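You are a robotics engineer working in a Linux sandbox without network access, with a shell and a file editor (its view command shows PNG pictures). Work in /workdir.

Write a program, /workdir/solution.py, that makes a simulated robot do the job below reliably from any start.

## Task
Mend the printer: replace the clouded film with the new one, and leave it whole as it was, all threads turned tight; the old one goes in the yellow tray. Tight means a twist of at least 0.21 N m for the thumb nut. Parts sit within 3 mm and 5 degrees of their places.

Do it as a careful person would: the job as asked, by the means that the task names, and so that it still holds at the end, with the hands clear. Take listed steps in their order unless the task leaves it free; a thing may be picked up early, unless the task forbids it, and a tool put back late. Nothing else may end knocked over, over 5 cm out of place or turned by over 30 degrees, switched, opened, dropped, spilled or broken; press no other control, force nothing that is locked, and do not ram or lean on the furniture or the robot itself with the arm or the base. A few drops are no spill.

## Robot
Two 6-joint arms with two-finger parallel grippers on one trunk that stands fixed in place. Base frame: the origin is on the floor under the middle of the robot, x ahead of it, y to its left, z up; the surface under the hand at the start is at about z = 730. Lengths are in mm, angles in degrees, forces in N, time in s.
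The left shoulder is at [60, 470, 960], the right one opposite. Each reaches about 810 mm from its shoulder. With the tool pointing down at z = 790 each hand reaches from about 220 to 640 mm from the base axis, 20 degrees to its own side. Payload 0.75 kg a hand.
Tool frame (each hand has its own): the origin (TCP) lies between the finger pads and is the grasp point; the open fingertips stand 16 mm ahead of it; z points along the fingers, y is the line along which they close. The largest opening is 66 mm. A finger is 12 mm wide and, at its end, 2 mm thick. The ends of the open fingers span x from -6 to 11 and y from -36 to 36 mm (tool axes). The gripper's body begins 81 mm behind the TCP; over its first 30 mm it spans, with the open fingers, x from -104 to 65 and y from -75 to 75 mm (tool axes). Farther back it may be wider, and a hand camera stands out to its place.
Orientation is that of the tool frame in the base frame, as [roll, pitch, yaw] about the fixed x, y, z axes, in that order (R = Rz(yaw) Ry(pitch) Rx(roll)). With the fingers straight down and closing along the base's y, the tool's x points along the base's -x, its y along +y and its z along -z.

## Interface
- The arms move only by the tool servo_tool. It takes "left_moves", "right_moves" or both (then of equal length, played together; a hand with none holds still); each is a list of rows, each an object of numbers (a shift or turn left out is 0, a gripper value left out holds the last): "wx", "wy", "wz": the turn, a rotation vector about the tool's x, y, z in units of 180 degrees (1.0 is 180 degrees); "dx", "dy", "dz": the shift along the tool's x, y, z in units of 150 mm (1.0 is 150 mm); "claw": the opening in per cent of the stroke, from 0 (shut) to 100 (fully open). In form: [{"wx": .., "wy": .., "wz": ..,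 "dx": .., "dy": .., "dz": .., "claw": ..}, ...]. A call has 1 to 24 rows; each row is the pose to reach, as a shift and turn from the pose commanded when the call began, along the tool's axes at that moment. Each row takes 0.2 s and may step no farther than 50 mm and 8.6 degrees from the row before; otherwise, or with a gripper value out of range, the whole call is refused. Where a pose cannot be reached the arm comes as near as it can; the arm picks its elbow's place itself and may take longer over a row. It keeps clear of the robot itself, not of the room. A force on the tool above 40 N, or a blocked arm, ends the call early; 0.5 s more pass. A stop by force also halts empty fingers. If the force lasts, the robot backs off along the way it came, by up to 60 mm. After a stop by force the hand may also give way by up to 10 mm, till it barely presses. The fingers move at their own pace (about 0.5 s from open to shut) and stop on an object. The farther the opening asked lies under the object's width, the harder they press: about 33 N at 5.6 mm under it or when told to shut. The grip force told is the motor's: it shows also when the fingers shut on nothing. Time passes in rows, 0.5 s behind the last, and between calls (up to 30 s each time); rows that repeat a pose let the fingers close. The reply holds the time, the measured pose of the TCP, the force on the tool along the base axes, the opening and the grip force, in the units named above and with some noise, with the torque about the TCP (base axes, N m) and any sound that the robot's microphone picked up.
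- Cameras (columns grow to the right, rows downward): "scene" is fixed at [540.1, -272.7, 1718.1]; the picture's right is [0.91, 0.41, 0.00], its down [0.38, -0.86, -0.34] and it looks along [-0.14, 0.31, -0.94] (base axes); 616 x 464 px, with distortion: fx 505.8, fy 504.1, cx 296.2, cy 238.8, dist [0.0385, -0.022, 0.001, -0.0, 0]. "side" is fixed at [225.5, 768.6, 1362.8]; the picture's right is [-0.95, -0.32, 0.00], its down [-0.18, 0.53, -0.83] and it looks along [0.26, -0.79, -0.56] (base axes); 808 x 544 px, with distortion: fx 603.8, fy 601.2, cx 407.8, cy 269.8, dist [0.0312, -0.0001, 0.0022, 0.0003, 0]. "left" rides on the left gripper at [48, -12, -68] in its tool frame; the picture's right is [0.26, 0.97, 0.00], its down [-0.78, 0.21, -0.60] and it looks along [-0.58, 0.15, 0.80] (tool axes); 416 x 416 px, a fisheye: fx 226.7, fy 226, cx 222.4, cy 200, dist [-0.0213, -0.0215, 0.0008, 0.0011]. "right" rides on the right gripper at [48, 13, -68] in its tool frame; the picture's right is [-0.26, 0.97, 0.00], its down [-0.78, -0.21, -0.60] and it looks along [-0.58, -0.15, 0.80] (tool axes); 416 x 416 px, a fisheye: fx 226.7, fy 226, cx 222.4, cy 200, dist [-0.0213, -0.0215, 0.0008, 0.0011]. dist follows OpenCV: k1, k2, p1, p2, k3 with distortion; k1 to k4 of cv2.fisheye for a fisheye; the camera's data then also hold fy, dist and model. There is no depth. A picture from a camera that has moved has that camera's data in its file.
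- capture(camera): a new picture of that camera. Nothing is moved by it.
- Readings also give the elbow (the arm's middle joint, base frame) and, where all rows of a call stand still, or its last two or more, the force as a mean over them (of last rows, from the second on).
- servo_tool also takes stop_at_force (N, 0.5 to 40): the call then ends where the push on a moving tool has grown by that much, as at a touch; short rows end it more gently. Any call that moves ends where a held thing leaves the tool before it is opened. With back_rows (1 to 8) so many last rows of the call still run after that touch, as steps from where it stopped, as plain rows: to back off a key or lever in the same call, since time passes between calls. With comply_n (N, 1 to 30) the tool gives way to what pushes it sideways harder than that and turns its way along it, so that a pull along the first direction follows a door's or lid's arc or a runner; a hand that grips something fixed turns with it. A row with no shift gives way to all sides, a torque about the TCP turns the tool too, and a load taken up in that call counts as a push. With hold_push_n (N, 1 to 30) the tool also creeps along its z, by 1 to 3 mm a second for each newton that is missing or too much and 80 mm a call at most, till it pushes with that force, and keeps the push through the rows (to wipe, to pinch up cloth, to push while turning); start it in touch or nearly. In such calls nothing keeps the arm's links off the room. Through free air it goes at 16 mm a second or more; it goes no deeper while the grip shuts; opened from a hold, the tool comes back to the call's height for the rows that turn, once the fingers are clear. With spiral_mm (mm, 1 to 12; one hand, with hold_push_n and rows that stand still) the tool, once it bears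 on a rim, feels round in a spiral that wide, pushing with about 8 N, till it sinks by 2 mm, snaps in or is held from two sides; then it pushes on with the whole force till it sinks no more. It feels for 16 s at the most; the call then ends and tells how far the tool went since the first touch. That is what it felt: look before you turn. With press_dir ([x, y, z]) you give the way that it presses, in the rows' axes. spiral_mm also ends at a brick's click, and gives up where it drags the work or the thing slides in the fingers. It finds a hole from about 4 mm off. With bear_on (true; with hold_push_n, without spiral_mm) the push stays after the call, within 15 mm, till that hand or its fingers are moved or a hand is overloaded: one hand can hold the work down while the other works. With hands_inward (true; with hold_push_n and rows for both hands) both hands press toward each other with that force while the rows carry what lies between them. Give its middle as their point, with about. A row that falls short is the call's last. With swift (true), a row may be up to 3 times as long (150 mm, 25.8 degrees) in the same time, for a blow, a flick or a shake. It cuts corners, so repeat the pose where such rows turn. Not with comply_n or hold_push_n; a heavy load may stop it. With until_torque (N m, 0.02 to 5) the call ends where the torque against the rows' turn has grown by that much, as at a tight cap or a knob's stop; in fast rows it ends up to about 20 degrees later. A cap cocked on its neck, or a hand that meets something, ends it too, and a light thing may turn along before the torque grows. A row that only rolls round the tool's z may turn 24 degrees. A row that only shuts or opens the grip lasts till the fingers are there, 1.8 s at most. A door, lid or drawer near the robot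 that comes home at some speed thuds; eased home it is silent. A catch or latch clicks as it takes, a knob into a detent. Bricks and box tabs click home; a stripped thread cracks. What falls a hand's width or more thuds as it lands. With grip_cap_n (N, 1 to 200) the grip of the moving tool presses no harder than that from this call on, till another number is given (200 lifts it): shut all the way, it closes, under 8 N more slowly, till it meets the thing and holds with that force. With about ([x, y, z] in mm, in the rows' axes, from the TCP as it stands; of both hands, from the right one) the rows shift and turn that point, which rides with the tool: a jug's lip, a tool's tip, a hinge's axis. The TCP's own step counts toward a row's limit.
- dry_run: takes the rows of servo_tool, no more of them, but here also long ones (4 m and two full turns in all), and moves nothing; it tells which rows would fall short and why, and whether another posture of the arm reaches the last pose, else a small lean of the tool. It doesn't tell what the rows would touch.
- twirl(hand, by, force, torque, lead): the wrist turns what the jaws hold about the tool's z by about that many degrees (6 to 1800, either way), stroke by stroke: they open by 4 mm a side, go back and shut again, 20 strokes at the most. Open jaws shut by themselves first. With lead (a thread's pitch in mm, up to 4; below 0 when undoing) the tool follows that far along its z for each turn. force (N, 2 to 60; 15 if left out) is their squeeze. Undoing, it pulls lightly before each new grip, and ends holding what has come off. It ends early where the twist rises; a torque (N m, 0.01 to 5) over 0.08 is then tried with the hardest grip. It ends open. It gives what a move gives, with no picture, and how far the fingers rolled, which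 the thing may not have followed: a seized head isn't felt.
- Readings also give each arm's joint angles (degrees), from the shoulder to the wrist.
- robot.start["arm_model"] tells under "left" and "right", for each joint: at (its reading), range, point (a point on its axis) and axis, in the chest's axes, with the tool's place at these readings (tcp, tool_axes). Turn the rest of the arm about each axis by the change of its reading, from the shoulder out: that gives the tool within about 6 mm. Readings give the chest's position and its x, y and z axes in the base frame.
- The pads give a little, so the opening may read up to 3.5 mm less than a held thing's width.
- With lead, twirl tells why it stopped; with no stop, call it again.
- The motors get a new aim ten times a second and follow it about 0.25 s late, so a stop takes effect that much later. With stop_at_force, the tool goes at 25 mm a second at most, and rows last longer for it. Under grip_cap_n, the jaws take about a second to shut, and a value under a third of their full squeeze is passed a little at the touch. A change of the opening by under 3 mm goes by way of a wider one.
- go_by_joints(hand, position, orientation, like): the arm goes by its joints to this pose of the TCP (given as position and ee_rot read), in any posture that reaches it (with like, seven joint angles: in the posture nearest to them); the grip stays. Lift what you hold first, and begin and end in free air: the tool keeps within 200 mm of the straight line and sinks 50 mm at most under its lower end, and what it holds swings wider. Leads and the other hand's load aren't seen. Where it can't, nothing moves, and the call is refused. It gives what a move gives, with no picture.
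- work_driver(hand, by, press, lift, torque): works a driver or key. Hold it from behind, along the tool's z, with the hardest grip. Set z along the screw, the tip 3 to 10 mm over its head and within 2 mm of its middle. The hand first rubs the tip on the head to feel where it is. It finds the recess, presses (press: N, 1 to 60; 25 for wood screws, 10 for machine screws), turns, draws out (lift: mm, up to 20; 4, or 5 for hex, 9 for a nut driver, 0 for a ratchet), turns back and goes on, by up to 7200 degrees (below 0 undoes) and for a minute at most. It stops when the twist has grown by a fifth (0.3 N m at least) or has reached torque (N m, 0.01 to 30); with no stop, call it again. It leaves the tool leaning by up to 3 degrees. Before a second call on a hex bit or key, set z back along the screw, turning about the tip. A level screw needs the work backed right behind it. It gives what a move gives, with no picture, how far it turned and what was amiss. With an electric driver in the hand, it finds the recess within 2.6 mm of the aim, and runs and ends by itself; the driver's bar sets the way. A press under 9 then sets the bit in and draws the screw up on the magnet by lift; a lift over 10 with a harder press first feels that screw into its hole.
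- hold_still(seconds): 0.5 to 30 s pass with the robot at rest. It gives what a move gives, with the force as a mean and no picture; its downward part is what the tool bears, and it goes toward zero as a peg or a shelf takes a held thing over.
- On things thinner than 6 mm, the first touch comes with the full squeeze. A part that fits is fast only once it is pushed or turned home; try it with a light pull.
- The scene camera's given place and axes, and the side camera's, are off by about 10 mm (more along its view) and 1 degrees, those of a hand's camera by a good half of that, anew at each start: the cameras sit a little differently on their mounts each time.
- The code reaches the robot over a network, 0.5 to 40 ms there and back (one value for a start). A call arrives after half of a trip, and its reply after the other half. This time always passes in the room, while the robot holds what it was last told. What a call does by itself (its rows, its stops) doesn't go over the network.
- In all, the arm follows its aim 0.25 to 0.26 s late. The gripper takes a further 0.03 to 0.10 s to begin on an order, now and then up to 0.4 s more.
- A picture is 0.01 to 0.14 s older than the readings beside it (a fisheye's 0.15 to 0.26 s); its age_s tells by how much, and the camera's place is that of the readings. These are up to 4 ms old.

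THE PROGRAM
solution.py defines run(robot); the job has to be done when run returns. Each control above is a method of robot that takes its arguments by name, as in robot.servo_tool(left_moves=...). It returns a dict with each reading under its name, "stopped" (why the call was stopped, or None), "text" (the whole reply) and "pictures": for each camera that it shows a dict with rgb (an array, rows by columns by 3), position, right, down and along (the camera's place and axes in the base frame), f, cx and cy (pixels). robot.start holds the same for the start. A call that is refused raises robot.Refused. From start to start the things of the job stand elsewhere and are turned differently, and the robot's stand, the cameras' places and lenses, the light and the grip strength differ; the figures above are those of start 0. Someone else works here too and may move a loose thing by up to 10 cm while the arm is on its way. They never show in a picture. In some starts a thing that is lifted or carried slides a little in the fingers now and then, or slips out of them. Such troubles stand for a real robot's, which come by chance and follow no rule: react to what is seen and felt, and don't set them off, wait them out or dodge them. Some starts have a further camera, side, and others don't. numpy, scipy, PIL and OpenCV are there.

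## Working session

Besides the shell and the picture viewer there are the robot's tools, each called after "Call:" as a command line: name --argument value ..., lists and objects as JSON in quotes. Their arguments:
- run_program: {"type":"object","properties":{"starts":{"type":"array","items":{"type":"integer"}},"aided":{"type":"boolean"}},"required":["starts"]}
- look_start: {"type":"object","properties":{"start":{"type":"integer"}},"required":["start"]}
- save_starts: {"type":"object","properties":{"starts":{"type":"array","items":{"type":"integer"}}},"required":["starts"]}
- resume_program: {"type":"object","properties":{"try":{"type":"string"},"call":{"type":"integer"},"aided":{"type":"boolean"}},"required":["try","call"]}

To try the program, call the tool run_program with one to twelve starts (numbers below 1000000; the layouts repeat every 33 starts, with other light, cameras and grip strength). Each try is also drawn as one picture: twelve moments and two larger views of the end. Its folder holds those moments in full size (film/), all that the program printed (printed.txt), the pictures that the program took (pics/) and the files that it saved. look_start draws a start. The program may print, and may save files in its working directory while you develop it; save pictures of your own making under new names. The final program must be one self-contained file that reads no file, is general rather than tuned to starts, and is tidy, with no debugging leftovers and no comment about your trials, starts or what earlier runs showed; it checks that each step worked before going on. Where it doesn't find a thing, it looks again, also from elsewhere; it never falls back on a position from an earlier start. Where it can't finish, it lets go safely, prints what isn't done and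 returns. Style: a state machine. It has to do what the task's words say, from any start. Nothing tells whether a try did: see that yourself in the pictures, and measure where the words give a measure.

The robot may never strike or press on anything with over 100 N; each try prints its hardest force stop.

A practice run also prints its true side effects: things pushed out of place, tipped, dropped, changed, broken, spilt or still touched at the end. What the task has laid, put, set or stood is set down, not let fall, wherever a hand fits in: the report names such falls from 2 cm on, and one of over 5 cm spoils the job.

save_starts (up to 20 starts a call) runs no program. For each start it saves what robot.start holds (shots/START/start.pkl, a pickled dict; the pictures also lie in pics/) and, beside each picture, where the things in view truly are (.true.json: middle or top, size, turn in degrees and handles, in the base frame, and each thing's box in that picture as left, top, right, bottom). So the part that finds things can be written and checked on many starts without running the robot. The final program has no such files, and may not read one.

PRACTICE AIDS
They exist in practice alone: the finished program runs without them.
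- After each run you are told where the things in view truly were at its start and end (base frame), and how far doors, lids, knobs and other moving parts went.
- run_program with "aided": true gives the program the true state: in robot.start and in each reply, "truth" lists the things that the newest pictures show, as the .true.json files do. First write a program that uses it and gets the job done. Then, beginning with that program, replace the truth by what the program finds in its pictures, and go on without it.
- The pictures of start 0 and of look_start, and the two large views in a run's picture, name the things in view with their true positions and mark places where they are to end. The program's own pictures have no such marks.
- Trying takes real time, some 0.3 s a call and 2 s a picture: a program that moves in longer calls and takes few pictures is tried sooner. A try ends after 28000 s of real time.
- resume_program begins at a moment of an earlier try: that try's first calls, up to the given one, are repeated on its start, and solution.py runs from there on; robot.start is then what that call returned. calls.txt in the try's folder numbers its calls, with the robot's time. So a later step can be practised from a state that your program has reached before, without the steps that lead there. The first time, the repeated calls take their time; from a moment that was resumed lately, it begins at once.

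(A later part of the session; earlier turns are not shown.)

```bash
cd /workdir && cat src/50_world.py src/60_plan.py
```

```text
# ---------------------------------------------------------------------------
# Where things are
# ---------------------------------------------------------------------------


def room_in(cells):
    """For each cell of the grid, the distance to the nearest one that is not among these."""
    return cv2.distanceTransform(np.uint8(cells), cv2.DIST_L2, 3) * CELL


class Printer:
    """A Kalman filter on the printer's place (x, y, z, yaw) and on each joint's offset and play."""
    OFFSET = np.array([1.3, 0.8, 0.8, 3.5, 1.5, 4.5])
    PLAY = np.array([0.12, 0.08, 0.08, 0.2, 0.2, 0.15])

    def __init__(self, arms, T):
        self.arms = arms
        self.x = np.r_[T[:3, 3], yaw_of(T), np.zeros(24)]
        self.P = np.diag(np.square(np.r_[30, 30, 4, 6, np.tile(np.r_[self.OFFSET, self.PLAY], 2)]))

    @property
    def pose(self):
        return shift(*self.x[:3]) @ turn_z(self.x[3])

    def error(self, arm, x):
        return x[4:].reshape(2, 2, 6)[self.arms.index(arm)].sum(0)

    def may_have_slid(self, distance):
        self.P[[0, 1, 3], [0, 1, 3]] += np.square([distance, distance, 0.3 * distance])

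    def may_have_played(self, arm):
        play = 10 + 12 * self.arms.index(arm) + np.arange(6)
        keep = np.ones(len(self.x))
        keep[play] = 0.5
        self.x *= keep
        self.P *= np.outer(keep, keep)
        self.P[play, play] += 0.75 * self.PLAY ** 2
        arm.error = self.error(arm, self.x)

    def observe(self, arm, view, group, others, start=None):
        """Match the printer to a hand camera's picture, and learn from it if it matches."""
        def seen(x):
            return inv(arm.chain.forward(arm.q + self.error(arm, x)) @ arm.mount) @ shift(*x[:3]) @ turn_z(x[3])

        expected = inv(seen(self.x))
        H = slopes(lambda d: untwist(expected @ seen(self.x + d)), len(self.x))
        belief = np.linalg.inv(4 * H @ self.P @ H.T + np.diag([1, 1, 1, 0.1, 0.1, 0.1]))
        fit = Fit(view, group, self.pose, belief, others, 6 if start is None else 14, start)
        miss = untwist(inv(self.pose) @ fit.pose)
        trace('  look', arm.name, 'q %.2f' % fit.quality, fit.count, miss)  #DBG
        if fit.quality > 0.55 and fit.count > 30:
            noise = np.linalg.inv(fit.information / 8 + 1e-4 * np.eye(6)) + np.diag([0.02] * 3 + [0.002] * 3)
            if miss @ np.linalg.solve(H @ self.P @ H.T + noise, miss) > 16:
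                trace('  printer slid?')  #DBG
                self.may_have_slid(3)
            gain = self.P @ H.T @ np.linalg.inv(H @ self.P @ H.T + noise)
            self.x += gain @ miss
            self.P -= gain @ H @ self.P
            self.P = (self.P + self.P.T) / 2
            for each in self.arms:
                each.error = self.error(each, self.x)
            view.pose = arm.pose @ arm.mount
            return True
        return False


class Thing:
    """A loose part. Its pose is kept relative to its parent: the printer, an arm, or None for the room.

    A nut is fast when it is tight, and undone by so many degrees from there.
    """

    def __init__(self, name, shape, period, seat=None, grips=()):
        self.name, self.shape, self.period, self.seat, self.grips = name, shape, period, seat, grips
        self.colour = shape.materials[0]
        self.parent = self.local = None
        self.lost = True
        self.fast, self.undone = True, 0.0

    @property
    def mounted(self):
        return isinstance(self.parent, Printer)

    @property
    def pose(self):
        return self.local if self.parent is None else self.parent.pose @ self.local

    def put(self, T, parent=None):
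        self.parent, self.local = parent, twist(untwist(T if parent is None else inv(parent.pose) @ T))
        self.lost = False


class World:
    """What the cameras have shown of the printer, its parts, the tray and the free mat."""

    def __init__(self, link):
        self.link, self.printer = link, None
        self.nuts = [Thing(f"{name} thumb nut", NUT, 30, shift(0, y, FRAME_TOP), NUT_GRIPS)
                     for name, y in (("left", STUD_Y), ("right", -STUD_Y))]
        self.frame = Thing("frame", FRAME, 180, shift(z=FILM_TOP), FRAME_GRIPS)
        self.old_film = Thing("clouded film", OLD_FILM, 360, shift(), FILM_GRIPS)
        self.new_film = Thing("new film", NEW_FILM, 360, shift(), FILM_GRIPS)
        self.tray = Thing("tray", TRAY, 180)
        self.things = [*self.nuts, self.frame, self.old_film, self.new_film, self.tray]
        self.mat, self.bare = np.zeros((2, *GRID.shape[:2]), bool)

    @property
    def table(self):
        return self.printer.pose[2, 3] - DECK

    def bodies(self, *without):
        known = [(t.shape, t.pose) for t in self.things if t.local is not None and t not in without]
        return known + [(PRINTER, self.printer.pose)] * (self.printer not in without)

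    def held_by(self, arm):
        return next((t for t in self.things if t.parent is arm), None)

    def in_tray(self, thing):
        if thing.lost or self.tray.lost or thing.parent:
            return False
        return (np.abs(apply(inv(self.tray.pose) @ thing.pose, thing.shape.points)) < (80, 120, 32)).all()

    def on_studs(self, thing):
        T = inv(self.printer.pose) @ thing.pose
        return norm((T - thing.seat)[:2, 3]) < 4 and T[2, 3] < STUD_TOP - 2

    def find_printer(self, view):
        """Look for the whole printer, as it stands at the start."""
        parts = [*self.nuts, self.frame, self.old_film]
        group = [(t.shape, t.seat) for t in parts]
        whole = group + [(PRINTER, shift())]
        fits = [Fit(view, whole, T @ turn_z(yaw), spread((20, 20, 10, 2, 2, 10)), [], 14 if view.fisheye else 4)
                for T in propose(view, group, TABLE + DECK, 180, count=2) for yaw in (0, 180)]
        trace('  find printer', view.camera, [(round(f.quality, 2), f.count, f.pose[:3, 3], round(yaw_of(f.pose))) for f in fits])  #DBG
        fits = [f for f in fits if f.quality > 0.5]
        if fits:
            self.printer = Printer(self.link.arms, levelled(max(fits, key=lambda f: f.count).pose, TABLE + DECK))
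            for part in parts:
                part.parent, part.local, part.lost = self.printer, part.seat, False
        return bool(fits)

    def printer_group(self):
        """The printer with the parts that sit on it, and all the other bodies."""
        parts = [t for t in self.things if t.parent is self.printer and t.local is t.seat]
        group = [(t.shape, t.seat) for t in parts] or [(SCREEN, shift())]
        return [(PRINTER, shift())] + group, self.bodies(self.printer, *parts)

    def look(self, arm, at_printer=False, first=False):
        """A picture from a hand. Where the printer shows in it, it corrects the hand's and the printer's pose."""
        self.printer.may_have_played(arm)
        self.printer.may_have_slid(0.2)
        view = self.link.capture(arm.name)
        group, others = self.printer_group()
        P = self.printer.pose
        start = aim_roughly(view, [(shape, P @ T) for shape, T in group]) @ P if first else None
        found = self.printer.observe(arm, view, group, others, start)
        snap(self, view)  #DBG
        if at_printer and not found:
            self.printer.may_have_slid(30)
            starts = [P] + [T @ turn_z(180 * (abs(wrap(yaw_of(T) - yaw_of(P))) > 90))
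                            for T in propose(view, group, P[2, 3], 360)]
            if not any(self.printer.observe(arm, view, group, others, T) for T in starts):
                raise Trouble("the printer is not where it was")
        return view

    def measure(self, view, thing, sigmas, starts=(np.eye(4),), frame=np.eye(4)):
        """Match a thing close to where it is thought to be; sigmas and starts are given in a frame fixed to it."""
        guess, belief, best = thing.pose, spread(sigmas, frame), None
        for start in starts:
            fit = Fit(view, [(thing.shape, shift())], guess, belief, self.bodies(thing), 14,
                      guess @ frame @ start @ inv(frame))
            best = fit if best is None or fit.count * fit.quality > best.count * best.quality else best
            if best.quality > 0.85:
                break
        trace('  measure', thing.name, 'q %.2f' % best.quality, best.count, untwist(inv(guess) @ best.pose), versus(self, thing, best.pose))  #DBG
        if best.quality < 0.5 or best.count < 20 or not self.looks_like(view, thing, best.pose):
            return False
        thing.put(best.pose, thing.parent)
        return True

    def measure_held(self, view, thing):
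        """Match a held thing, which may have slid or swung between the pads."""
        starts = [shift(z=z) @ turn_y(angle) for angle in (0, 8, -8, 18, -18, 30, -30) for z in (0, 7)]
        return self.measure(view, thing, (4, 1, 4, 1.5, 6, 1.5), starts, inv(thing.local) @ shift(*PAD))

    def locate(self, view, thing):
        """Match a thing that the hands don't hold where it was; if that is not convincing, in the whole picture."""
        return self.search(view, thing, [thing.pose @ turn_z(yaw) for yaw in (0, 15 if thing.shape is NUT else 4, -4)])

    def looks_like(self, view, thing, T):
        others = self.bodies(thing)
        if thing.colour == BLUE and (agreement(view, [(OLD_FILM, T)], others, CREAM) > 0.4) != (thing is self.old_film):
            return False
        return agreement(view, [(thing.shape, T)], others, thing.colour) > 0.45

    def candidates(self, view, thing):
        """Poses at which a picture may show a thing: on the table, or on the printer."""
        others, P = self.bodies(thing), self.printer.pose
        alike = view.covered([apply(T, hull) for shape, T in others for hull in shape.hulls_of(thing.colour)])
        for floor in (self.table, P[2, 3]):
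            for T in propose(view, [(thing.shape, shift())], floor, thing.period, alike):
                under = [(*T[:2, 3], self.table + 10)]
                on_printer = PRINTER.distance(P, under) < 0
                if on_printer == (floor > self.table) and all(shape.distance(P, under) > 0 for shape in BACKDROP):
                    yield T
        if thing.seat is not None and view.fisheye:
            yield P @ thing.seat

    def search(self, view, thing, guesses=()):
        """Put a thing where it best matches the picture; it is lost if it matches nowhere."""
        others, best, best_score = self.bodies(thing), None, 0
        belief = spread((10, 10, 2, 1, 1, 10) if view.fisheye else (10, 10, 0.2, 0.1, 0.1, 10))
        for T in chain(guesses, self.candidates(view, thing)):
            if any(shape is thing.shape and norm((place - T)[:3, 3]) < 20 for shape, place in others):
                continue
            fit = Fit(view, [(thing.shape, shift())], T, belief, others, 14 if view.fisheye else 4)
            score = fit.count * fit.quality * (fit.quality > (0.5 if view.fisheye else 0.4))
            if score > best_score and self.looks_like(view, thing, fit.pose):
                best, best_score = fit, score
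                if fit.quality > 0.88 and view.fisheye:
                    break
        trace('  search', view.camera, thing.name, *(('q %.2f' % best.quality, best.count, best.pose[:3, 3], round(yaw_of(best.pose)), versus(self, thing, best.pose)) if best else ['NOT FOUND']))  #DBG
        thing.lost = best is None
        if best:
            self.place(thing, best.pose)
        return not thing.lost

    def place(self, thing, T):
        """Note where a thing was seen: in its place on the printer, or loose."""
        thing.put(T)
        if thing.seat is not None:
            off = inv(self.printer.pose @ thing.seat) @ T
            turned = abs(wrap(yaw_of(off) * 360 / thing.period)) * thing.period / 360
            if norm(off[:2, 3]) < 4 and tilt_of(off) < 3:
                if thing.shape is NUT and -3 < off[2, 3] < 9:
                    thing.put(T, self.printer)
                elif abs(off[2, 3]) < 3 and turned < 3:
                    thing.parent, thing.local = self.printer, thing.seat
            if thing.shape is NUT and not thing.mounted:
                thing.fast = False

    def survey(self):
        """See from above whether the loose things that no arm hides still lie where they did."""
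        view = self.overview()
        for thing in self.things:
            if thing.local is None:
                self.search(view, thing)
            elif thing.parent is None and not thing.lost:
                pixels = view.project(apply(inv(view.pose) @ thing.pose, thing.shape.points))
                if (view.at(view.free, pixels) > 0).mean() > 0.6:
                    before = thing.pose
                    if self.search(view, thing, [before]) and norm(untwist(inv(before) @ thing.pose)[:3]) < 12:
                        thing.put(before)

    def overview(self):
        """A picture from the scene camera, whose pose is set by the printer; it also renews the free table."""
        view = self.link.capture("scene")
        if self.link.scene_camera is None:
            P = self.printer.pose
            group, others = self.printer_group()
            belief = spread((8, 8, 15, 1, 1, 1), inv(P) @ view.pose)
            for T in propose(view, group[1:], P[2, 3], 180, count=1):
                fit = Fit(view, group, P, belief, others, 4, shift(*(T - P)[:3, 3]) @ P)
                trace('  camera', fit.quality, fit.count, untwist(inv(P) @ fit.pose))  #DBG
                if fit.quality > 0.5 and norm((fit.pose - P)[:3, 3]) < 80:
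                    view.pose = self.link.scene_camera = P @ inv(fit.pose) @ view.pose
        snap(self, view)  #DBG
        labels, light, seen = (view.from_above(a, self.table) for a in (view.labels, view.image[..., 1], view.free > 0))
        self.mat[seen] = labels[seen] == GREEN
        uneven = cv2.morphologyEx(light, cv2.MORPH_GRADIENT, np.ones((3, 3))) > 0.12 * light
        off_mat = room_in(room_in(self.mat) < 15) - 15
        self.bare[seen] = (self.mat | (labels == OTHER) & (off_mat < 120) & (~uneven | (off_mat < 8)))[seen]
        return view

# ---------------------------------------------------------------------------
# Choosing grips, places and ways
# ---------------------------------------------------------------------------

HOVER = 50.0
# target is the thing's pose relative to its new parent.
Plan = namedtuple("Plan", "arm grip parent target")
# The arm, lean and range of tool yaws (printer's frame) for turning a nut.
Strokes = namedtuple("Strokes", "arm lean low high")


class Planner:
    """Plans by least cost; a grip or a spot that has failed before costs more."""

    def __init__(self, world):
        self.world, self.arms = world, world.link.arms
        self.failed = []

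    def obstacles(self, *without):
        return self.world.bodies(*without) + [(PLATFORM, shift())] + [(shape, self.world.printer.pose) for shape in BACKDROP]

    def clearance(self, points, obstacles):
        return min(points[:, 2].min() - self.world.table, *[shape.distance(T, points) for shape, T in obstacles])

    def awkwardness(self, arm, T, opening, obstacles, hover=HOVER):
        """A cost for working at a tool pose; infinite where it is out of reach or blocked."""
        q = arm.joints_for(T)
        if joint_margin(q) < 1 or q[2] < 35 or joint_margin(arm.joints_for(shift(z=hover) @ T)) < -2:
            return np.inf
        points = hand_points(round(opening))
        if self.clearance(apply(T, points), obstacles) < 1:
            return np.inf
        room = self.clearance(apply(T, points[points[:, 2] < -20]), obstacles)
        return np.square(np.maximum([(50 - q[2]) / 10, (15 - joint_margin(q)) / 5, (15 - room) / 5], 0)).sum()

    def lookout(self, arm, point, distance, height, bearing=0, yaw=0):
        """A tool pose from which the hand's camera sees a point, drawn back as far as the arm's reach asks."""
        x, y, _ = point - arm.chain.shoulder
        toward = shift(*point) @ turn_z(np.degrees(np.arctan2(y, x)) - arm.side * bearing)
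        for back in range(0, 300, 20):
            T = toward @ shift(-distance - back, 0, height) @ turn_z(arm.side * yaw) @ turn_y(-10 - back / 8) @ DOWN
            if self.awkwardness(arm, T, FULL_OPEN, self.obstacles(), 0) < 3:
                return T
        raise Trouble(f"the {arm.name} hand finds no place to look from")

    def strokes(self, nut):
        """The widest stroke that either arm can make, leaning no more than it must."""
        seat, obstacles = self.world.printer.pose @ nut.seat, self.obstacles(nut)
        best, best_span = None, 0
        for lean in (0, 10, 20, 30):
            for arm in self.arms:
                x, y, _ = apply(inv(seat), arm.chain.shoulder)
                low = None
                for yaw in np.degrees(np.arctan2(-y, -x)) + np.arange(-180, 181, 6):
                    T = seat @ nut_grip(yaw, lean).tool
                    if np.isinf(self.awkwardness(arm, T, 42, obstacles, 25)):
                        low = None
                    elif low is None:
                        low = yaw
                    elif yaw - low - lean > best_span and yaw - low >= 60:
                        best, best_span = Strokes(arm, lean, low, yaw), yaw - low - lean
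            if best_span > 200:
                break
        if best is None:
            raise Trouble(f"no arm can turn the {nut.name}")
        trace('  strokes', best.arm.name, best[1:])  #DBG
        return best

    def reserved(self, thing):
        """The room on the table that a thing must leave for the steps that follow."""
        film, frame, reserved = self.world.new_film, self.world.frame, []
        if thing is not film:
            reserved.append((ROOM_AT_TAB, film.pose))
        if thing.shape is NUT and frame.mounted:
            plan = self.direct(frame, None, self.holds(frame, frame.pose), frame.pose)
            reserved += [(FRAME, plan.target)] if plan else []
        return reserved

    def spots(self, thing):
        """Poses (with costs) at which a thing could be set down on the free mat."""
        free = cv2.morphologyEx(np.uint8(self.world.bare), cv2.MORPH_CLOSE, np.ones((3, 3)))
        for shape, T in self.obstacles(thing) + self.reserved(thing):
            cells = (apply(T, np.concatenate(shape.hulls))[:, :2] - GRID[0, 0]) / CELL
            cv2.fillConvexPoly(free, cv2.convexHull(np.int32(cells[:, ::-1].round())), 0)
        room, off_mat = room_in(free), room_in(~self.world.mat)
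        centres = GRID[::3, ::5][room[::3, ::5] > 20]
        home, spots = (self.world.printer.pose @ thing.seat)[:2, 3], []
        for yaw in range(0, 360, 30):
            turn = turn_z(yaw_of(self.world.printer.pose) + yaw)
            cells = (centres[:, None] + apply(turn, thing.shape.points)[:, :2] - GRID[0, 0]) / CELL
            cells = tuple(np.clip(cells.round().astype(int), 0, np.array(room.shape) - 1).T)
            for centre, gap, overhang in zip(centres, room[cells].min(0), off_mat[cells].max(0)):
                if gap > 8:
                    cost = norm(centre - home) / 60 + max(35 - gap, 0) / 8 + min(overhang, 30) / 5
                    cost += sum(2 for plan in self.failed if norm(plan.target[:2, 3] - centre) < 30)
                    spots.append((cost, shift(*centre, self.world.table) @ turn))
        return sorted(spots, key=lambda spot: spot[0])

    def holds(self, thing, T):
        """The ways (cost, arm, grip) to take a thing that lies at T."""
        obstacles = self.obstacles(thing) + [(thing.shape, T)]
        holds = [(grip.cost + sum(2 for plan in self.failed if plan.grip is grip)
                  + self.awkwardness(arm, T @ grip.tool, grip.width + 14, obstacles), arm, grip)
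                 for arm in self.arms for grip in thing.grips]
        return sorted((hold for hold in holds if hold[0] < np.inf), key=lambda hold: hold[0])

    def direct(self, thing, parent, holds, start, accept=lambda target: True):
        """The best plan that brings a thing from a start to a parent (None for the table) with one of these holds."""
        if parent is None:
            targets = self.spots(thing)
        elif parent is self.world.tray:
            targets = [(0, turn_z(yaw) @ shift(15, 0, 4)) for yaw in (0, 180)]
        elif thing.shape is NUT:
            strokes = self.strokes(thing)
            for _, arm, grip in holds:
                target = nut_grip(strokes.high - 3, strokes.lean).tool @ inv(grip.tool)
                if arm is strokes.arm and tilt_of(target) < 5:
                    return Plan(arm, grip, parent, thing.seat @ turn_z(yaw_of(target)))
            return None
        else:
            targets = [(0, thing.seat @ turn_z(yaw)) for yaw in range(0, 360, thing.period)]
        obstacles, best, best_cost = self.obstacles(thing), None, np.inf
        for target_cost, target in targets:
            T = target if parent is None else parent.pose @ target
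            for hold_cost, arm, grip in holds:
                if target_cost + hold_cost >= best_cost:
                    break
                cost = target_cost + hold_cost + abs(arm.joints_for(T @ grip.tool) - arm.joints_for(start @ grip.tool))[5] / 90
                if cost < best_cost:
                    cost += self.awkwardness(arm, T @ grip.tool, grip.width + 12, obstacles)
                if cost < best_cost:
                    if not accept(T):
                        break
                    best, best_cost = Plan(arm, grip, parent, target), cost
        return best

    def plan(self, thing, parent):
        """A plan that brings a thing to a parent, or else to a spot on the table from which one does."""
        if thing.parent in self.arms:
            holds = [(0, thing.parent, Grip(inv(thing.local), thing.parent.width, 0))]
        else:
            holds = self.holds(thing, thing.pose)
        plan = self.direct(thing, parent, holds, thing.pose)
        if plan is None and parent is not None:
            plan = self.direct(thing, None, holds[:12], thing.pose,
                               lambda T: self.direct(thing, parent, self.holds(thing, T), T))
        if plan is None:
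            raise Trouble(f"there is no way to move the {thing.name}")
        trace('  plan', thing.name, plan.arm.name, 'yaw', round(yaw_of(plan.grip.tool @ DOWN)), 'lean', round(np.degrees(np.arcsin(-plan.grip.tool[2, 0]))), type(plan.parent).__name__, plan.target[:3, 3], round(yaw_of(plan.target)))  #DBG
        return plan

    def route(self, arm, goal, opening):
        """Joint angles, row by row, on the lowest way that keeps the hand and its load clear."""
        load = self.world.held_by(arm)
        points, obstacles = hand_points(round(opening)), self.obstacles(load)
        if load:
            points = np.r_[points, apply(load.local, load.shape.points)]
        ends = [arm.pose, goal]
        gaps = [self.clearance(apply(T, points), obstacles) for T in ends]

        def clear(q):
            T = arm.pose_at(q)
            need = min(15, *[min(gap - 2, 4) + 0.5 * norm((T - end)[:2, 3]) for gap, end in zip(gaps, ends)])
            return self.clearance(apply(T, points), obstacles) >= need

        x, y = (goal - arm.pose)[:2, 3]
        for detour, level in product(([], [shift(x=x)], [shift(y=y)]), self.world.table + np.arange(60, 400, 20)):
            up, down = ([shift(z=share * max(level - T[2, 3], 0)) @ T for share in (0.2, 0.5, 1)] for T in ends)
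            corners = [arm.joints_for(T) for T in up + [aside @ up[-1] for aside in detour] + down[::-1]]
            corners = [arm.q, *np.clip(corners, JOINT_LOW - 2, JOINT_HIGH + 2), arm.joints_for(goal)]
            path = arm.through(corners, *((30, 8) if load else (55, 16)))
            if all(map(clear, [*path, *(path[1:] + path[:-1]) / 2])):
                trace('  route', arm.name, round(level), len(detour), len(path), np.round(gaps))  #DBG
                return path
        raise Trouble(f"the {arm.name} arm finds no clear way")
```

```bash
cd /workdir && cat src/30_vision.py src/90_dbg.py build.sh dev/around.sh
```

```text
# ---------------------------------------------------------------------------
# Pictures
# ---------------------------------------------------------------------------

MAT_BRIGHTNESS = 135
# Hue and its tolerance, least saturation and least value.
COLOURS = {GREEN: (150, 28, 0.16, 48), CREAM: (55, 25, 0.11, 130), YELLOW: (52, 14, 0.42, 50),
           BLUE: (215, 22, 0.3, 35), RED: (3, 16, 0.36, 40)}
TELLING = (RED, BLUE, BLACK, CREAM, YELLOW)
CELL = 3.0
GRID = np.stack(np.meshgrid(np.arange(150, 780, CELL), np.arange(-660, 660, CELL), indexing="ij"), -1)

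# CONTRAST[a, b] weighs red, green and blue so that material a comes out above b.
CONTRAST = np.zeros((UNSURE + 1, UNSURE + 1, 3), np.float32)
for _a, _others, _weights in [
        (RED, [OTHER, GREEN, BLUE, BLACK, CREAM, STEEL, WHITE, YELLOW], (1, -1, 0)),
        (BLUE, [OTHER, GREEN, BLACK, CREAM, STEEL, WHITE, YELLOW], (-0.4, -0.6, 1)),
        (BLACK, [CREAM, STEEL, WHITE, YELLOW], (-1 / 3, -1 / 3, -1 / 3)),
        (BLACK, [OTHER], (0.8, -1.5, 0)),
        (BLACK, [GREEN], (1.3, -1.3, 0)),
        (HOLE, [BLACK], (-1 / 3, -1 / 3, -1 / 3)),
        (YELLOW, [OTHER, GREEN, STEEL, WHITE], (1, 0, -1))]:
    CONTRAST[_a, _others], CONTRAST[_others, _a] = _weights, np.negative(_weights)


def sample(image, pixels):
    p = pixels.astype(np.float32)
    return cv2.remap(image, p[..., 0], p[..., 1], cv2.INTER_LINEAR)


class View:
    """One picture: its lens, its colours sorted into materials, and the camera's pose."""

    def __init__(self, picture):
        self.focal = np.array([picture["f"], picture.get("fy", picture["f"])])
        self.centre = np.array([picture["cx"], picture["cy"]])
        self.dist = np.array(picture.get("dist", np.zeros(5)))
        self.fisheye = picture.get("model") == "fisheye"
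        axes = np.array([picture[k] for k in ("right", "down", "along")]).T
        self.pose = pose(Rotation.from_matrix(axes).as_matrix(), picture["position"])
        self.image = self.balanced(picture["rgb"])
        self.labels = self.labelled(self.image)
        self.over_mat = cv2.blur(np.float32(self.labels == GREEN), (21, 21)) > 0.1
        rows, columns = self.labels.shape
        self.pixels = np.stack(np.meshgrid(np.arange(columns), np.arange(rows)), -1)
        self.hide([])

    @staticmethod
    def balanced(rgb):
        """The picture with its colour cast set by what is grey, and its brightness by the green mat."""
        image = cv2.GaussianBlur(np.asarray(rgb, np.float32), (0, 0), 0.7) + 0.5
        for most in (0.3, 0.12):
            _, saturation, value = cv2.split(cv2.cvtColor(image, cv2.COLOR_RGB2HSV))
            grey = image[(saturation < most) & (value > 30) & (value < 240)]
            if len(grey) > 500:
                image /= np.median(grey / grey[:, 1:2], axis=0)
        mat = image[View.labelled(image) == GREEN, 1]
        return image * np.float32(MAT_BRIGHTNESS / np.percentile(mat, 70)) if len(mat) > 500 else image

    @staticmethod
    def labelled(image):
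        hue, saturation, value = cv2.split(cv2.cvtColor(image, cv2.COLOR_RGB2HSV))
        labels = np.where(value < 80, BLACK, OTHER).astype(np.uint8)
        for material, (middle, span, least_saturation, least_value) in COLOURS.items():
            labels[(np.abs(wrap(hue - middle)) < span) & (saturation > least_saturation) & (value > least_value)] = material
        return labels

    def covered(self, hulls):
        """The pixels that convex bodies (base frame) cover."""
        mask = np.zeros(self.labels.shape, np.uint8)
        mix = np.linspace(0, 1, 6)[:, None, None, None]
        for hull in hulls:
            corners = apply(inv(self.pose), hull)
            points = (corners[:, None] * mix + corners[None] * (1 - mix)).reshape(-1, 3)
            points = points[points[:, 2] > (0.05 if self.fisheye else 0.6) * norm(points)]
            if len(points):
                cv2.fillConvexPoly(mask, cv2.convexHull(np.round(self.project(points)).astype(np.int32)), 1)
        return mask > 0

    def hide(self, hulls):
        """Rule out convex bodies; self.free is each pixel's distance to what is ruled out."""
        seen = np.zeros(self.labels.shape, np.uint8)
        seen[2:-2, 2:-2] = 1
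        if self.fisheye:
            seen[norm(self.pixels - self.centre) > 1.025 * self.focal[0]] = 0
        seen[self.covered(hulls)] = 0
        self.free = cv2.distanceTransform(seen, cv2.DIST_L2, 3)

    def from_above(self, image, height):
        """What an image of this view shows on a level plane, cell by cell of the grid."""
        return self.at(image, self.project(apply(inv(self.pose), np.dstack([GRID, np.full(GRID.shape[:2], height)]))))

    def stretch(self, radius):
        k, s = self.dist, radius * radius
        return 1 + s * (k[0] + s * (k[1] + (s * (k[2] + s * k[3]) if self.fisheye else 0)))

    def project(self, points):
        side = np.hypot(points[..., 0], points[..., 1]) + 1e-9
        radius = np.arctan2(side, points[..., 2])
        radius = np.minimum(radius, 1.6) if self.fisheye else np.tan(np.minimum(radius, 1.0))
        return points[..., :2] * (radius * self.stretch(radius) / side)[..., None] * self.focal + self.centre

    def rays(self, pixels):
        xy = (pixels - self.centre) / self.focal
        radius = side = norm(xy) + 1e-9
        for _ in range(8):
            radius = np.minimum(side / self.stretch(radius), 1.6)
        angle = radius if self.fisheye else np.arctan(radius)
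        return np.concatenate([xy * (np.sin(angle) / side)[..., None], np.cos(angle)[..., None]], -1)

    def at(self, image, pixels):
        p = np.clip(np.round(pixels).astype(int), 0, np.array(image.shape[1::-1]) - 1)
        return image[p[..., 1], p[..., 0]]

    def across(self, points, directions):
        """Pixels of points on edges, and the unit normals of those edges in the picture."""
        pixels = self.project(points)
        along = self.project(points + directions * 1e-4) - pixels
        along /= norm(along)[:, None] + 1e-12
        return pixels, np.c_[along[:, 1], -along[:, 0]]

    def find_edges(self, pixels, normals, weights, reach):
        """Where the weighted colour drops, within reach along each normal; and whether it does."""
        t = np.arange(-reach - 3, reach + 3.1, 0.5)
        line = pixels[:, None] + normals[:, None] * t[:, None]
        colour = sample(self.image, line)
        value, light = (colour * weights[:, None]).sum(2), colour.mean(2)
        drop = (value[:, :-4] - value[:, 4:]) * (sample(self.free, line)[:, 2:-2] > 2)
        share = drop / (np.maximum(light[:, :-4], light[:, 4:]) + 15)
        t = t[2:-2]
        peak = (drop[:, 4:-4] >= drop[:, 3:-5]) & (drop[:, 4:-4] > drop[:, 5:-3])
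        score = peak * share[:, 4:-4] * np.exp(-0.5 * (t[4:-4] / reach) ** 2)
        row, best = np.arange(len(pixels)), score.argmax(1) + 4
        near = best[:, None] + np.arange(-4, 5)
        mass = np.maximum(drop[row[:, None], near] - 0.5 * drop[row, best][:, None], 1e-6)
        found = pixels + normals * ((mass * t[near]).sum(1) / mass.sum(1))[:, None]
        return found, (score.max(1) > 0) & (share[row, best] > 0.08)


def cast(bodies, rays):
    depth, material = np.full(len(rays), np.inf), np.zeros(len(rays), int)
    for shape, T in bodies:
        d, m = shape.cast(T, rays)
        material, depth = np.where(d < depth, m, material), np.minimum(d, depth)
    return depth, material


def visible_edges(view, shape, T, bodies, gap=4):
    """Points of a shape's edges where the picture should change from one material to another."""
    ends = apply(T, shape.edges)
    length = norm(ends[:, 1] - ends[:, 0]) * view.focal[0] / np.maximum(norm(ends.mean(1)), 40)
    count = np.round(length / gap + 0.3).astype(int)
    edge = np.repeat(np.arange(len(count)), count)
    part = (np.arange(len(edge)) - np.repeat(np.cumsum(count) - count, count) + 0.5) / count[edge]
    direction = ends[edge, 1] - ends[edge, 0]
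    points = ends[edge, 0] + direction * part[:, None]
    pixels, normals = view.across(points, direction)
    keep = (points[:, 2] > 5) & (view.at(view.free, pixels) > 4)
    points, pixels, normals = points[keep], pixels[keep], normals[keep]
    if not len(points):
        return points, pixels, normals, np.zeros((0, 3))
    beside = view.rays(pixels[:, None] + normals[:, None] * np.array([-2.5, -0.02, 0.02, 2.5])[:, None])
    depth, material = (a.reshape(-1, 4) for a in cast(bodies, beside.reshape(-1, 3)))
    material[(material == OTHER) & view.at(view.over_mat, pixels)[:, None]] = GREEN
    weights = CONTRAST[material[:, 1], material[:, 2]]
    keep = ((np.abs(depth[:, 1:3].min(1) - norm(points)) < 1 + 0.004 * norm(points)) & weights.any(1)
            & (material[:, 0] == material[:, 1]) & (material[:, 2] == material[:, 3]))
    return points[keep], pixels[keep], normals[keep], weights[keep]


def solve_pose(view, T, points, found, normals, scale, guess, belief):
    """Move T so that its points lie on the found edges; belief is the information on the guess."""
    for _ in range(4):
        seen = apply(T, points)
        pixels = view.project(seen)
        miss = ((pixels - found) * normals).sum(1)
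        rate = np.stack([((view.project(seen + 0.01 * axis) - pixels) * normals).sum(1) * 100
                         for axis in T[:3, :3].T], 1)
        J = np.c_[rate, np.radians(np.cross(points, rate))]
        weight = 1 / (1 + (miss / scale) ** 2) ** 2 / max(scale, 1.0) ** 2
        information = J.T @ (J * weight[:, None])
        pull = J.T @ (weight * miss) + belief @ untwist(inv(guess) @ T)
        T = T @ twist(-np.linalg.solve(information + belief, pull))
    return T, miss, information


def spread(sigmas, frame=np.eye(4)):
    """The information on a body's pose that may shift and turn by sigmas in a frame fixed to it."""
    J = slopes(lambda d: untwist(inv(frame) @ twist(d) @ frame), 6) / np.array(sigmas)[:, None]
    return J.T @ J


class Fit:
    """The pose (base frame) at which a group of shapes best matches the picture's edges."""

    def __init__(self, view, group, guess, belief, others, reach=6, start=None):
        camera = inv(view.pose)
        others = [(shape, camera @ T) for shape, T in others]
        T = camera @ (guess if start is None else start)
        self.pose, self.quality, self.count, self.expected = guess, 0.0, 0, 0
        for reach in [r for r in (20, 14, 9, 6, 4, 3, 2, 2) if r <= reach]:
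            bodies = [(shape, T @ place) for shape, place in group]
            lists = [visible_edges(view, *body, bodies + others) for body in bodies]
            points, pixels, normals, weights = (np.concatenate(a) for a in zip(*lists))
            if len(points) < 8:
                return
            found, ok = view.find_edges(pixels, normals, weights, reach)
            T, miss, self.information = solve_pose(view, T, apply(inv(T), points[ok]), found[ok], normals[ok],
                                                   reach / 2, camera @ guess, belief)
        self.pose, self.count, self.expected = view.pose @ T, int((np.abs(miss) < 1.2).sum()), len(points)
        self.quality = self.count / self.expected


def agreement(view, bodies, others, material):
    """Of the pixels where bodies should show a material, the share that does."""
    camera = inv(view.pose)
    pixels = view.pixels[view.covered([apply(T, h) for shape, T in bodies for h in shape.hulls]) & (view.free > 0)]
    pixels = pixels[::1 + len(pixels) // 1500]
    if not len(pixels):
        return 0.0
    own, other = (cast([(shape, camera @ T) for shape, T in group], view.rays(pixels)) for group in (bodies, others))
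    pixels = pixels[(own[1] == material) & (own[0] < other[0] + 3)]
    return (view.at(view.labels, pixels) == material).sum() / (len(pixels) + 5)


def propose(view, group, floor, period, hidden=False, count=3):
    """Level poses on a floor at which a group of shapes covers its own colours, the best first."""
    half, far = 42, 1e5
    line = np.arange(-half, half + 1) * CELL
    material = cast([(shape, shift(z=-far) @ T) for shape, T in group], block(line, line, [-far]) / far)[1]
    materials = set(material) & set(TELLING)
    yaws = np.arange(0.0, period, 6 if period > 30 else 30)
    scores = np.zeros((len(yaws), *GRID.shape[:2]), np.float32)
    for m in materials:
        inside = np.float32(material == m).reshape(len(line), -1)
        around = cv2.dilate(inside, np.ones((7, 7))) - inside
        kernel = (inside / inside.sum() - around / around.sum()) / len(materials)
        height = np.median([apply(T, hull)[:, 2].mean() for shape, T in group for hull in shape.hulls_of(m)])
        seen = view.from_above(np.where((view.free == 0) | hidden, UNSURE, view.labels), floor + height)
        seen = np.float32((seen == m) + 0.15 * (seen == UNSURE))
        for score, yaw in zip(scores, yaws):
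            turned = cv2.warpAffine(kernel, cv2.getRotationMatrix2D((half, half), yaw, 1), kernel.shape)
            score += cv2.filter2D(seen, -1, turned, borderType=cv2.BORDER_CONSTANT)
    for _ in range(count):
        k, i, j = np.unravel_index(scores.argmax(), scores.shape)
        if scores[k, i, j] < 0.2:
            return
        LOG['score'] = scores[k, i, j]  #DBG
        yield shift(*GRID[i, j], floor) @ turn_z(yaws[k])
        apart = np.abs((yaws - yaws[k] + period / 2) % period - period / 2)
        scores[apart < 45, max(i - 8, 0):i + 9, max(j - 8, 0):j + 9] = 0


def aim_roughly(view, bodies, span=9):
    """The turn about the camera (base frame) that best lays the bodies over their colours."""
    rays = view.rays(view.pixels[::4, ::4].reshape(-1, 2))
    material = cast([(shape, inv(view.pose) @ T) for shape, T in bodies], rays)[1]
    keep = np.flatnonzero(np.isin(material, TELLING))
    keep = keep[::1 + len(keep) // 1000]
    rays, material = rays[keep], material[keep]
    weight = 1 / np.sqrt(np.bincount(material, minlength=1)[material])

    def score(turn):
        pixels = view.project(apply(turn, rays))
        return weight @ np.where(view.at(view.free, pixels) > 0, view.at(view.labels, pixels) == material, 0.4)

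    angles = np.arange(-span, span + 1)
    best = max((leaned([a, b, c]) for a in angles for b in angles for c in (-8, -4, 0, 4, 8)), key=score)
    return view.pose @ best @ inv(view.pose)


def fit_mount(shots, nominal):
    """The camera's pose on the tool, from pictures (view, opening) of the fingers; and the fit's quality."""
    best = nominal, 0.0
    for ahead in (0, 12, -12):
        T = inv(nominal @ shift(z=ahead))
        for reach in (24, 24, 14, 8, 4, 3):
            lists = []
            for view, width in shots:
                for side in (-1, 1):
                    for (a, b), count, way in zip(FINGER_EDGES, (6, 30, 20), (-side, -side, side)):
                        points = (np.linspace(a, b, count) + (0, width / 2, 0)) * (1, side, 1)
                        pixels, normals = view.across(apply(T, points), T[:3, :3] @ ((b - a) * (1, side, 1)) * way)
                        dark = np.tile(CONTRAST[WHITE, BLACK], (count, 1))
                        lists.append((points, *view.find_edges(pixels, -normals, dark, reach), normals))
            points, found, ok, normals = (np.concatenate(a) for a in zip(*lists))
            T, miss, _ = solve_pose(view, T, points[ok], found[ok], normals[ok], reach / 2,
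                                    inv(nominal), spread((8, 8, 8, 0.8, 0.8, 0.8)))
        best = max(best, (inv(T), (np.abs(miss) < 0.8).sum() / len(ok)), key=lambda b: b[1])
        if best[1] > 0.9:
            break
    return best



def snap(world, view):  #DBG
    if LOG.get('f'): pickle.dump(dict(pic=view.picture, cam=view.camera, pose=view.pose, free=np.packbits(view.free > 0), state=LOG.get('state'), printer=world.printer.pose, things={t.name: t.pose for t in world.things}, arms={a.name: (a.q, a.error, a.mount, a.width) for a in world.link.arms}, truth=LOG.get('truth')), open(f'snap{view.n:04d}.pkl', 'wb'))  #DBG
def versus(world, thing, T):  #DBG
    name = {'frame': 'vat frame', 'tray': 'yellow tray'}.get(thing.name, 'thumb nut' if 'nut' in thing.name else thing.name)  #DBG
    c = apply(T, (thing.shape.low + thing.shape.high) / 2)  #DBG
    ts = [t for t in LOG.get('truth') or [] if t['name'] == name and 'centre' in t]  #DBG
    if not ts: return ''  #DBG
    t = min(ts, key=lambda t: norm(c - t['centre']))  #DBG
    return 'err %s %.0f tilt %s' % (np.round(c - t['centre'], 1), (yaw_of(T) - 90 - t['yaw'] + thing.period / 2) % thing.period - thing.period / 2, t['tilt'])  #DBG
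CLASSES = 'Job Link Arm Chain World Printer Thing Planner Grip Shape Plan Strokes'.split()  #DBG
SHARED = 'NUT FRAME OLD_FILM NEW_FILM TRAY NUT_GRIPS FRAME_GRIPS FILM_GRIPS'.split()  #DBG
def checkpoint(job, state):  #DBG
    LOG['state'] = state.__name__ + (' ' + job.thing.name if job.thing else '')  #DBG
    trace('STATE', LOG['state'], 'cpu %.0f' % time.process_time())  #DBG
    if not LOG.get('f'): return  #DBG
    class P(pickle.Pickler):  #DBG
        def persistent_id(self, o):  #DBG
            if o is job.link.robot: return 'robot'  #DBG
            if o is job.link.reading: return 'reading'  #DBG
            return next((n for n in CLASSES + SHARED if globals()[n] is o), None)  #DBG
    with open('job%04d.pkl' % LOG['calls'], 'wb') as f: P(f).dump((job, state.__name__, LOG['calls']))  #DBG
    pickle.dump(LOG.get('moves'), open('moves.pkl', 'wb'))  #DBG
def load_job(path, robot):  #DBG
    reading = dict(robot.start)  #DBG
    class U(pickle.Unpickler):  #DBG
        def persistent_load(self, n): return robot if n == 'robot' else reading if n == 'reading' else globals()[n]  #DBG
    return U(open(path, 'rb')).load()  #DBG
def dev_run(robot):  #DBG
    LOG['f'] = open('log.txt', 'w')  #DBG
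    if not globals().get('RESUME'): return False  #DBG
    job, state, LOG['calls'] = min((load_job('/workdir/runs/' + p, robot) for p in RESUME.split()), key=lambda j: sum(norm(a.q - np.delete(a.get('joint angles'), 2)) for a in j[0].link.arms))  #DBG
    job.planner.__dict__.setdefault('failed', []); job.troubles.clear()  #DBG
    job.run(getattr(job, state))  #DBG
    return True  #DBG
#!/bin/bash
# build.sh [resume-file]
cd /workdir; cat src/*.py > solution.py
if [ -n "$1" ]; then echo "RESUME = '$1'" >> solution.py; fi
python3 -m pyflakes solution.py 2>/dev/null | head; python3 -c "exec(open('/workdir/solution.py').read())"; date
#!/bin/bash
# around.sh RUN [before] [after]: log lines around troubles
grep -B${2:-12} -A${3:-2} TROUBLE /workdir/runs/$1/log.txt | cut -c1-190
```

```bash
cd /workdir && for s in 100 101; do echo == $s; dev/around.sh 021_start$s 8 1 | cut -c1-260; done
```

```text
== 100
[334 500s]    turned -10 to -160 z 32.5 [8.5, 7.1, 0.0] [-0.2, 0.5, 0.3] 25.8 [7.9  0.04 1.31] -77.8
[335 501s]    turned -5 to -165 z 32.5 [9.8, 6.2, -0.1] [-0.1, 0.47, 0.25] 25.5 [ 8.68 -0.39  1.25] -81.5
[336 502s]    turned -5 to -170 z 32.5 [6.8, 5.8, 1.1] [0.03, 0.4, 0.24] 25.1 [ 9.55 -0.63  1.23] -85.2
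[337 502s]    turned -10 to -180 z 32.4 [12.2, 7.6, -0.1] [-0.07, 0.61, 0.28] 24.3 [11.58 -0.9   1.04] -93.9
[338 503s]    turned -5 to -185 z 32.4 [2.1, 0.6, -0.8] [0.14, 0.08, 0.48] 23.9 [11.93 -1.23  0.88] -97.0
[339 504s]    turned -5 to -190 z 32.4 [2.7, 1.3, -1.0] [0.03, 0.13, 0.41] 23.9 [12.13 -1.33  0.86] -100.1
[340 505s]    turned -5 to -195 z 32.4 [4.0, 3.9, -0.3] [-0.13, 0.28, 0.12] 22.4 [13.65 -1.29  0.14] -104.3
[341 506s]   reply servo_tool ['stopped in row 2 (right hand): the held thing left the tool; the commanded pose is now the measured one']
[341 506s] TROUBLE stopped in row 2 (right hand): the held thing left the tool; the commanded pose is now the measured one
[341 506s] STATE recover right thumb nut cpu 50
== 101
[349 513s]    turned -5 to -170 z 32.4 [9.9, 8.5, 1.0] [-0.55, 0.53, 0.45] 24.1 [12.07 -0.83  4.58] -77.4
[350 514s]    turned -5 to -175 z 32.4 [2.8, 3.2, -0.5] [-0.35, 0.25, 0.41] 23.9 [12.35 -1.27  4.68] -80.8
[351 515s]    turned -5 to -180 z 32.4 [4.1, 5.4, 2.8] [-0.52, 0.61, 0.41] 23.8 [12.53 -1.44  4.67] -84.1
[352 515s]    turned -5 to -185 z 32.4 [7.4, 6.8, -1.6] [-0.46, 0.57, 0.19] 23.0 [13.53 -1.73  4.31] -87.9
[353 516s]    turned -10 to -195 z 32.4 [14.5, 14.2, 1.1] [-0.51, 0.5, 0.31] 19.5 [16.42 -1.49  3.61] -96.7
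[354 517s]    turned -5 to -200 z 32.3 [4.9, 5.1, -0.9] [-0.49, 0.47, 0.18] 17.4 [17.78 -1.74  3.23] -100.9
[355 518s]    turned -10 to -210 z 32.3 [13.3, 11.0, 0.3] [-0.64, 0.35, 0.17] 10.1 [20.73 -1.84  2.04] -110.3
[356 519s]   reply servo_tool ['stopped in row 2 (right hand): the held thing left the tool; the commanded pose is now the measured one']
[356 519s] TROUBLE stopped in row 2 (right hand): the held thing left the tool; the commanded pose is now the measured one
[356 519s] STATE recover right thumb nut cpu 45
--
[382 547s]    turned -10 to -305 z 32.5 [4.9, 6.0, -10.5] [-0.15, 0.3, 0.15] 26.5 [ 1.58  1.   -9.61] 48.3
[383 548s]    turned -10 to -315 z 32.5 [1.7, 0.2, -8.9] [0.13, 0.05, 0.4] 26.5 [ 2.45  0.82 -9.91] 40.1
[384 549s]    turned -5 to -320 z 32.5 [3.5, 3.5, -8.9] [0.18, 0.22, 0.25] 26.5 [  3.07   0.73 -10.18] 36.3
[385 549s]    turned -5 to -325 z 32.4 [3.5, 3.5, -8.4] [0.02, 0.24, 0.31] 26.5 [  3.79   0.73 -10.28] 32.9
[386 550s]    turned -5 to -330 z 32.4 [4.1, 1.9, -7.6] [0.11, 0.28, 0.13] 26.6 [  4.86   0.88 -10.55] 28.8
[387 551s]    turned -10 to -340 z 32.4 [-1.0, 1.2, -9.2] [0.13, 0.18, 0.04] 25.8 [  6.91   1.09 -10.65] 19.2
[388 552s]    turned -10 to -350 z 32.4 [6.4, 10.7, -1.1] [-0.25, 0.2, -0.15] 24.6 [  9.24   0.64 -10.65] 9.1
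[389 554s]   reply servo_tool ['stopped in row 2 (right hand): the held thing left the tool; the commanded pose is now the measured one']
[389 554s] TROUBLE stopped in row 2 (right hand): the held thing left the tool; the commanded pose is now the measured one
[389 554s] STATE recover right thumb nut cpu 48
--
[430 591s]    turned -10 to -442 z 32.3 [6.8, 7.6, -2.4] [-0.76, 0.49, 0.4] 26.5 [ 5.06 -0.38 -6.06] -25.4
[431 592s]    turned -5 to -447 z 32.3 [10.4, 11.1, -3.4] [-0.75, 0.39, 0.35] 26.5 [ 5.81 -0.39 -5.61] -29.0
[432 592s]    turned -5 to -452 z 32.2 [1.2, 3.7, -4.2] [-0.74, 0.52, 0.29] 25.8 [ 7.04 -0.38 -5.25] -33.0
[433 593s]    turned -5 to -457 z 32.2 [11.2, 12.0, -3.7] [-0.74, 0.55, 0.21] 24.9 [ 8.37 -0.19 -5.01] -37.3
[434 594s]    turned -10 to -467 z 32.2 [10.7, 11.8, -2.1] [-0.76, 0.6, 0.48] 23.7 [10.52 -0.43 -4.86] -45.6
[435 595s]    turned -5 to -472 z 32.2 [12.0, 14.0, -2.9] [-0.6, 0.52, 0.22] 22.0 [11.71 -0.37 -5.04] -49.9
[436 596s]    turned -10 to -482 z 32.2 [6.4, 9.6, -2.8] [-0.64, 0.61, 0.48] 18.9 [14.05 -0.71 -5.42] -58.4
[437 597s]   reply servo_tool ['stopped in row 1 (right hand): the held thing left the tool; the commanded pose is now the measured one']
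[437 597s] TROUBLE stopped in row 1 (right hand): the held thing left the tool; the commanded pose is now the measured one
[437 597s] STATE recover right thumb nut cpu 51
```

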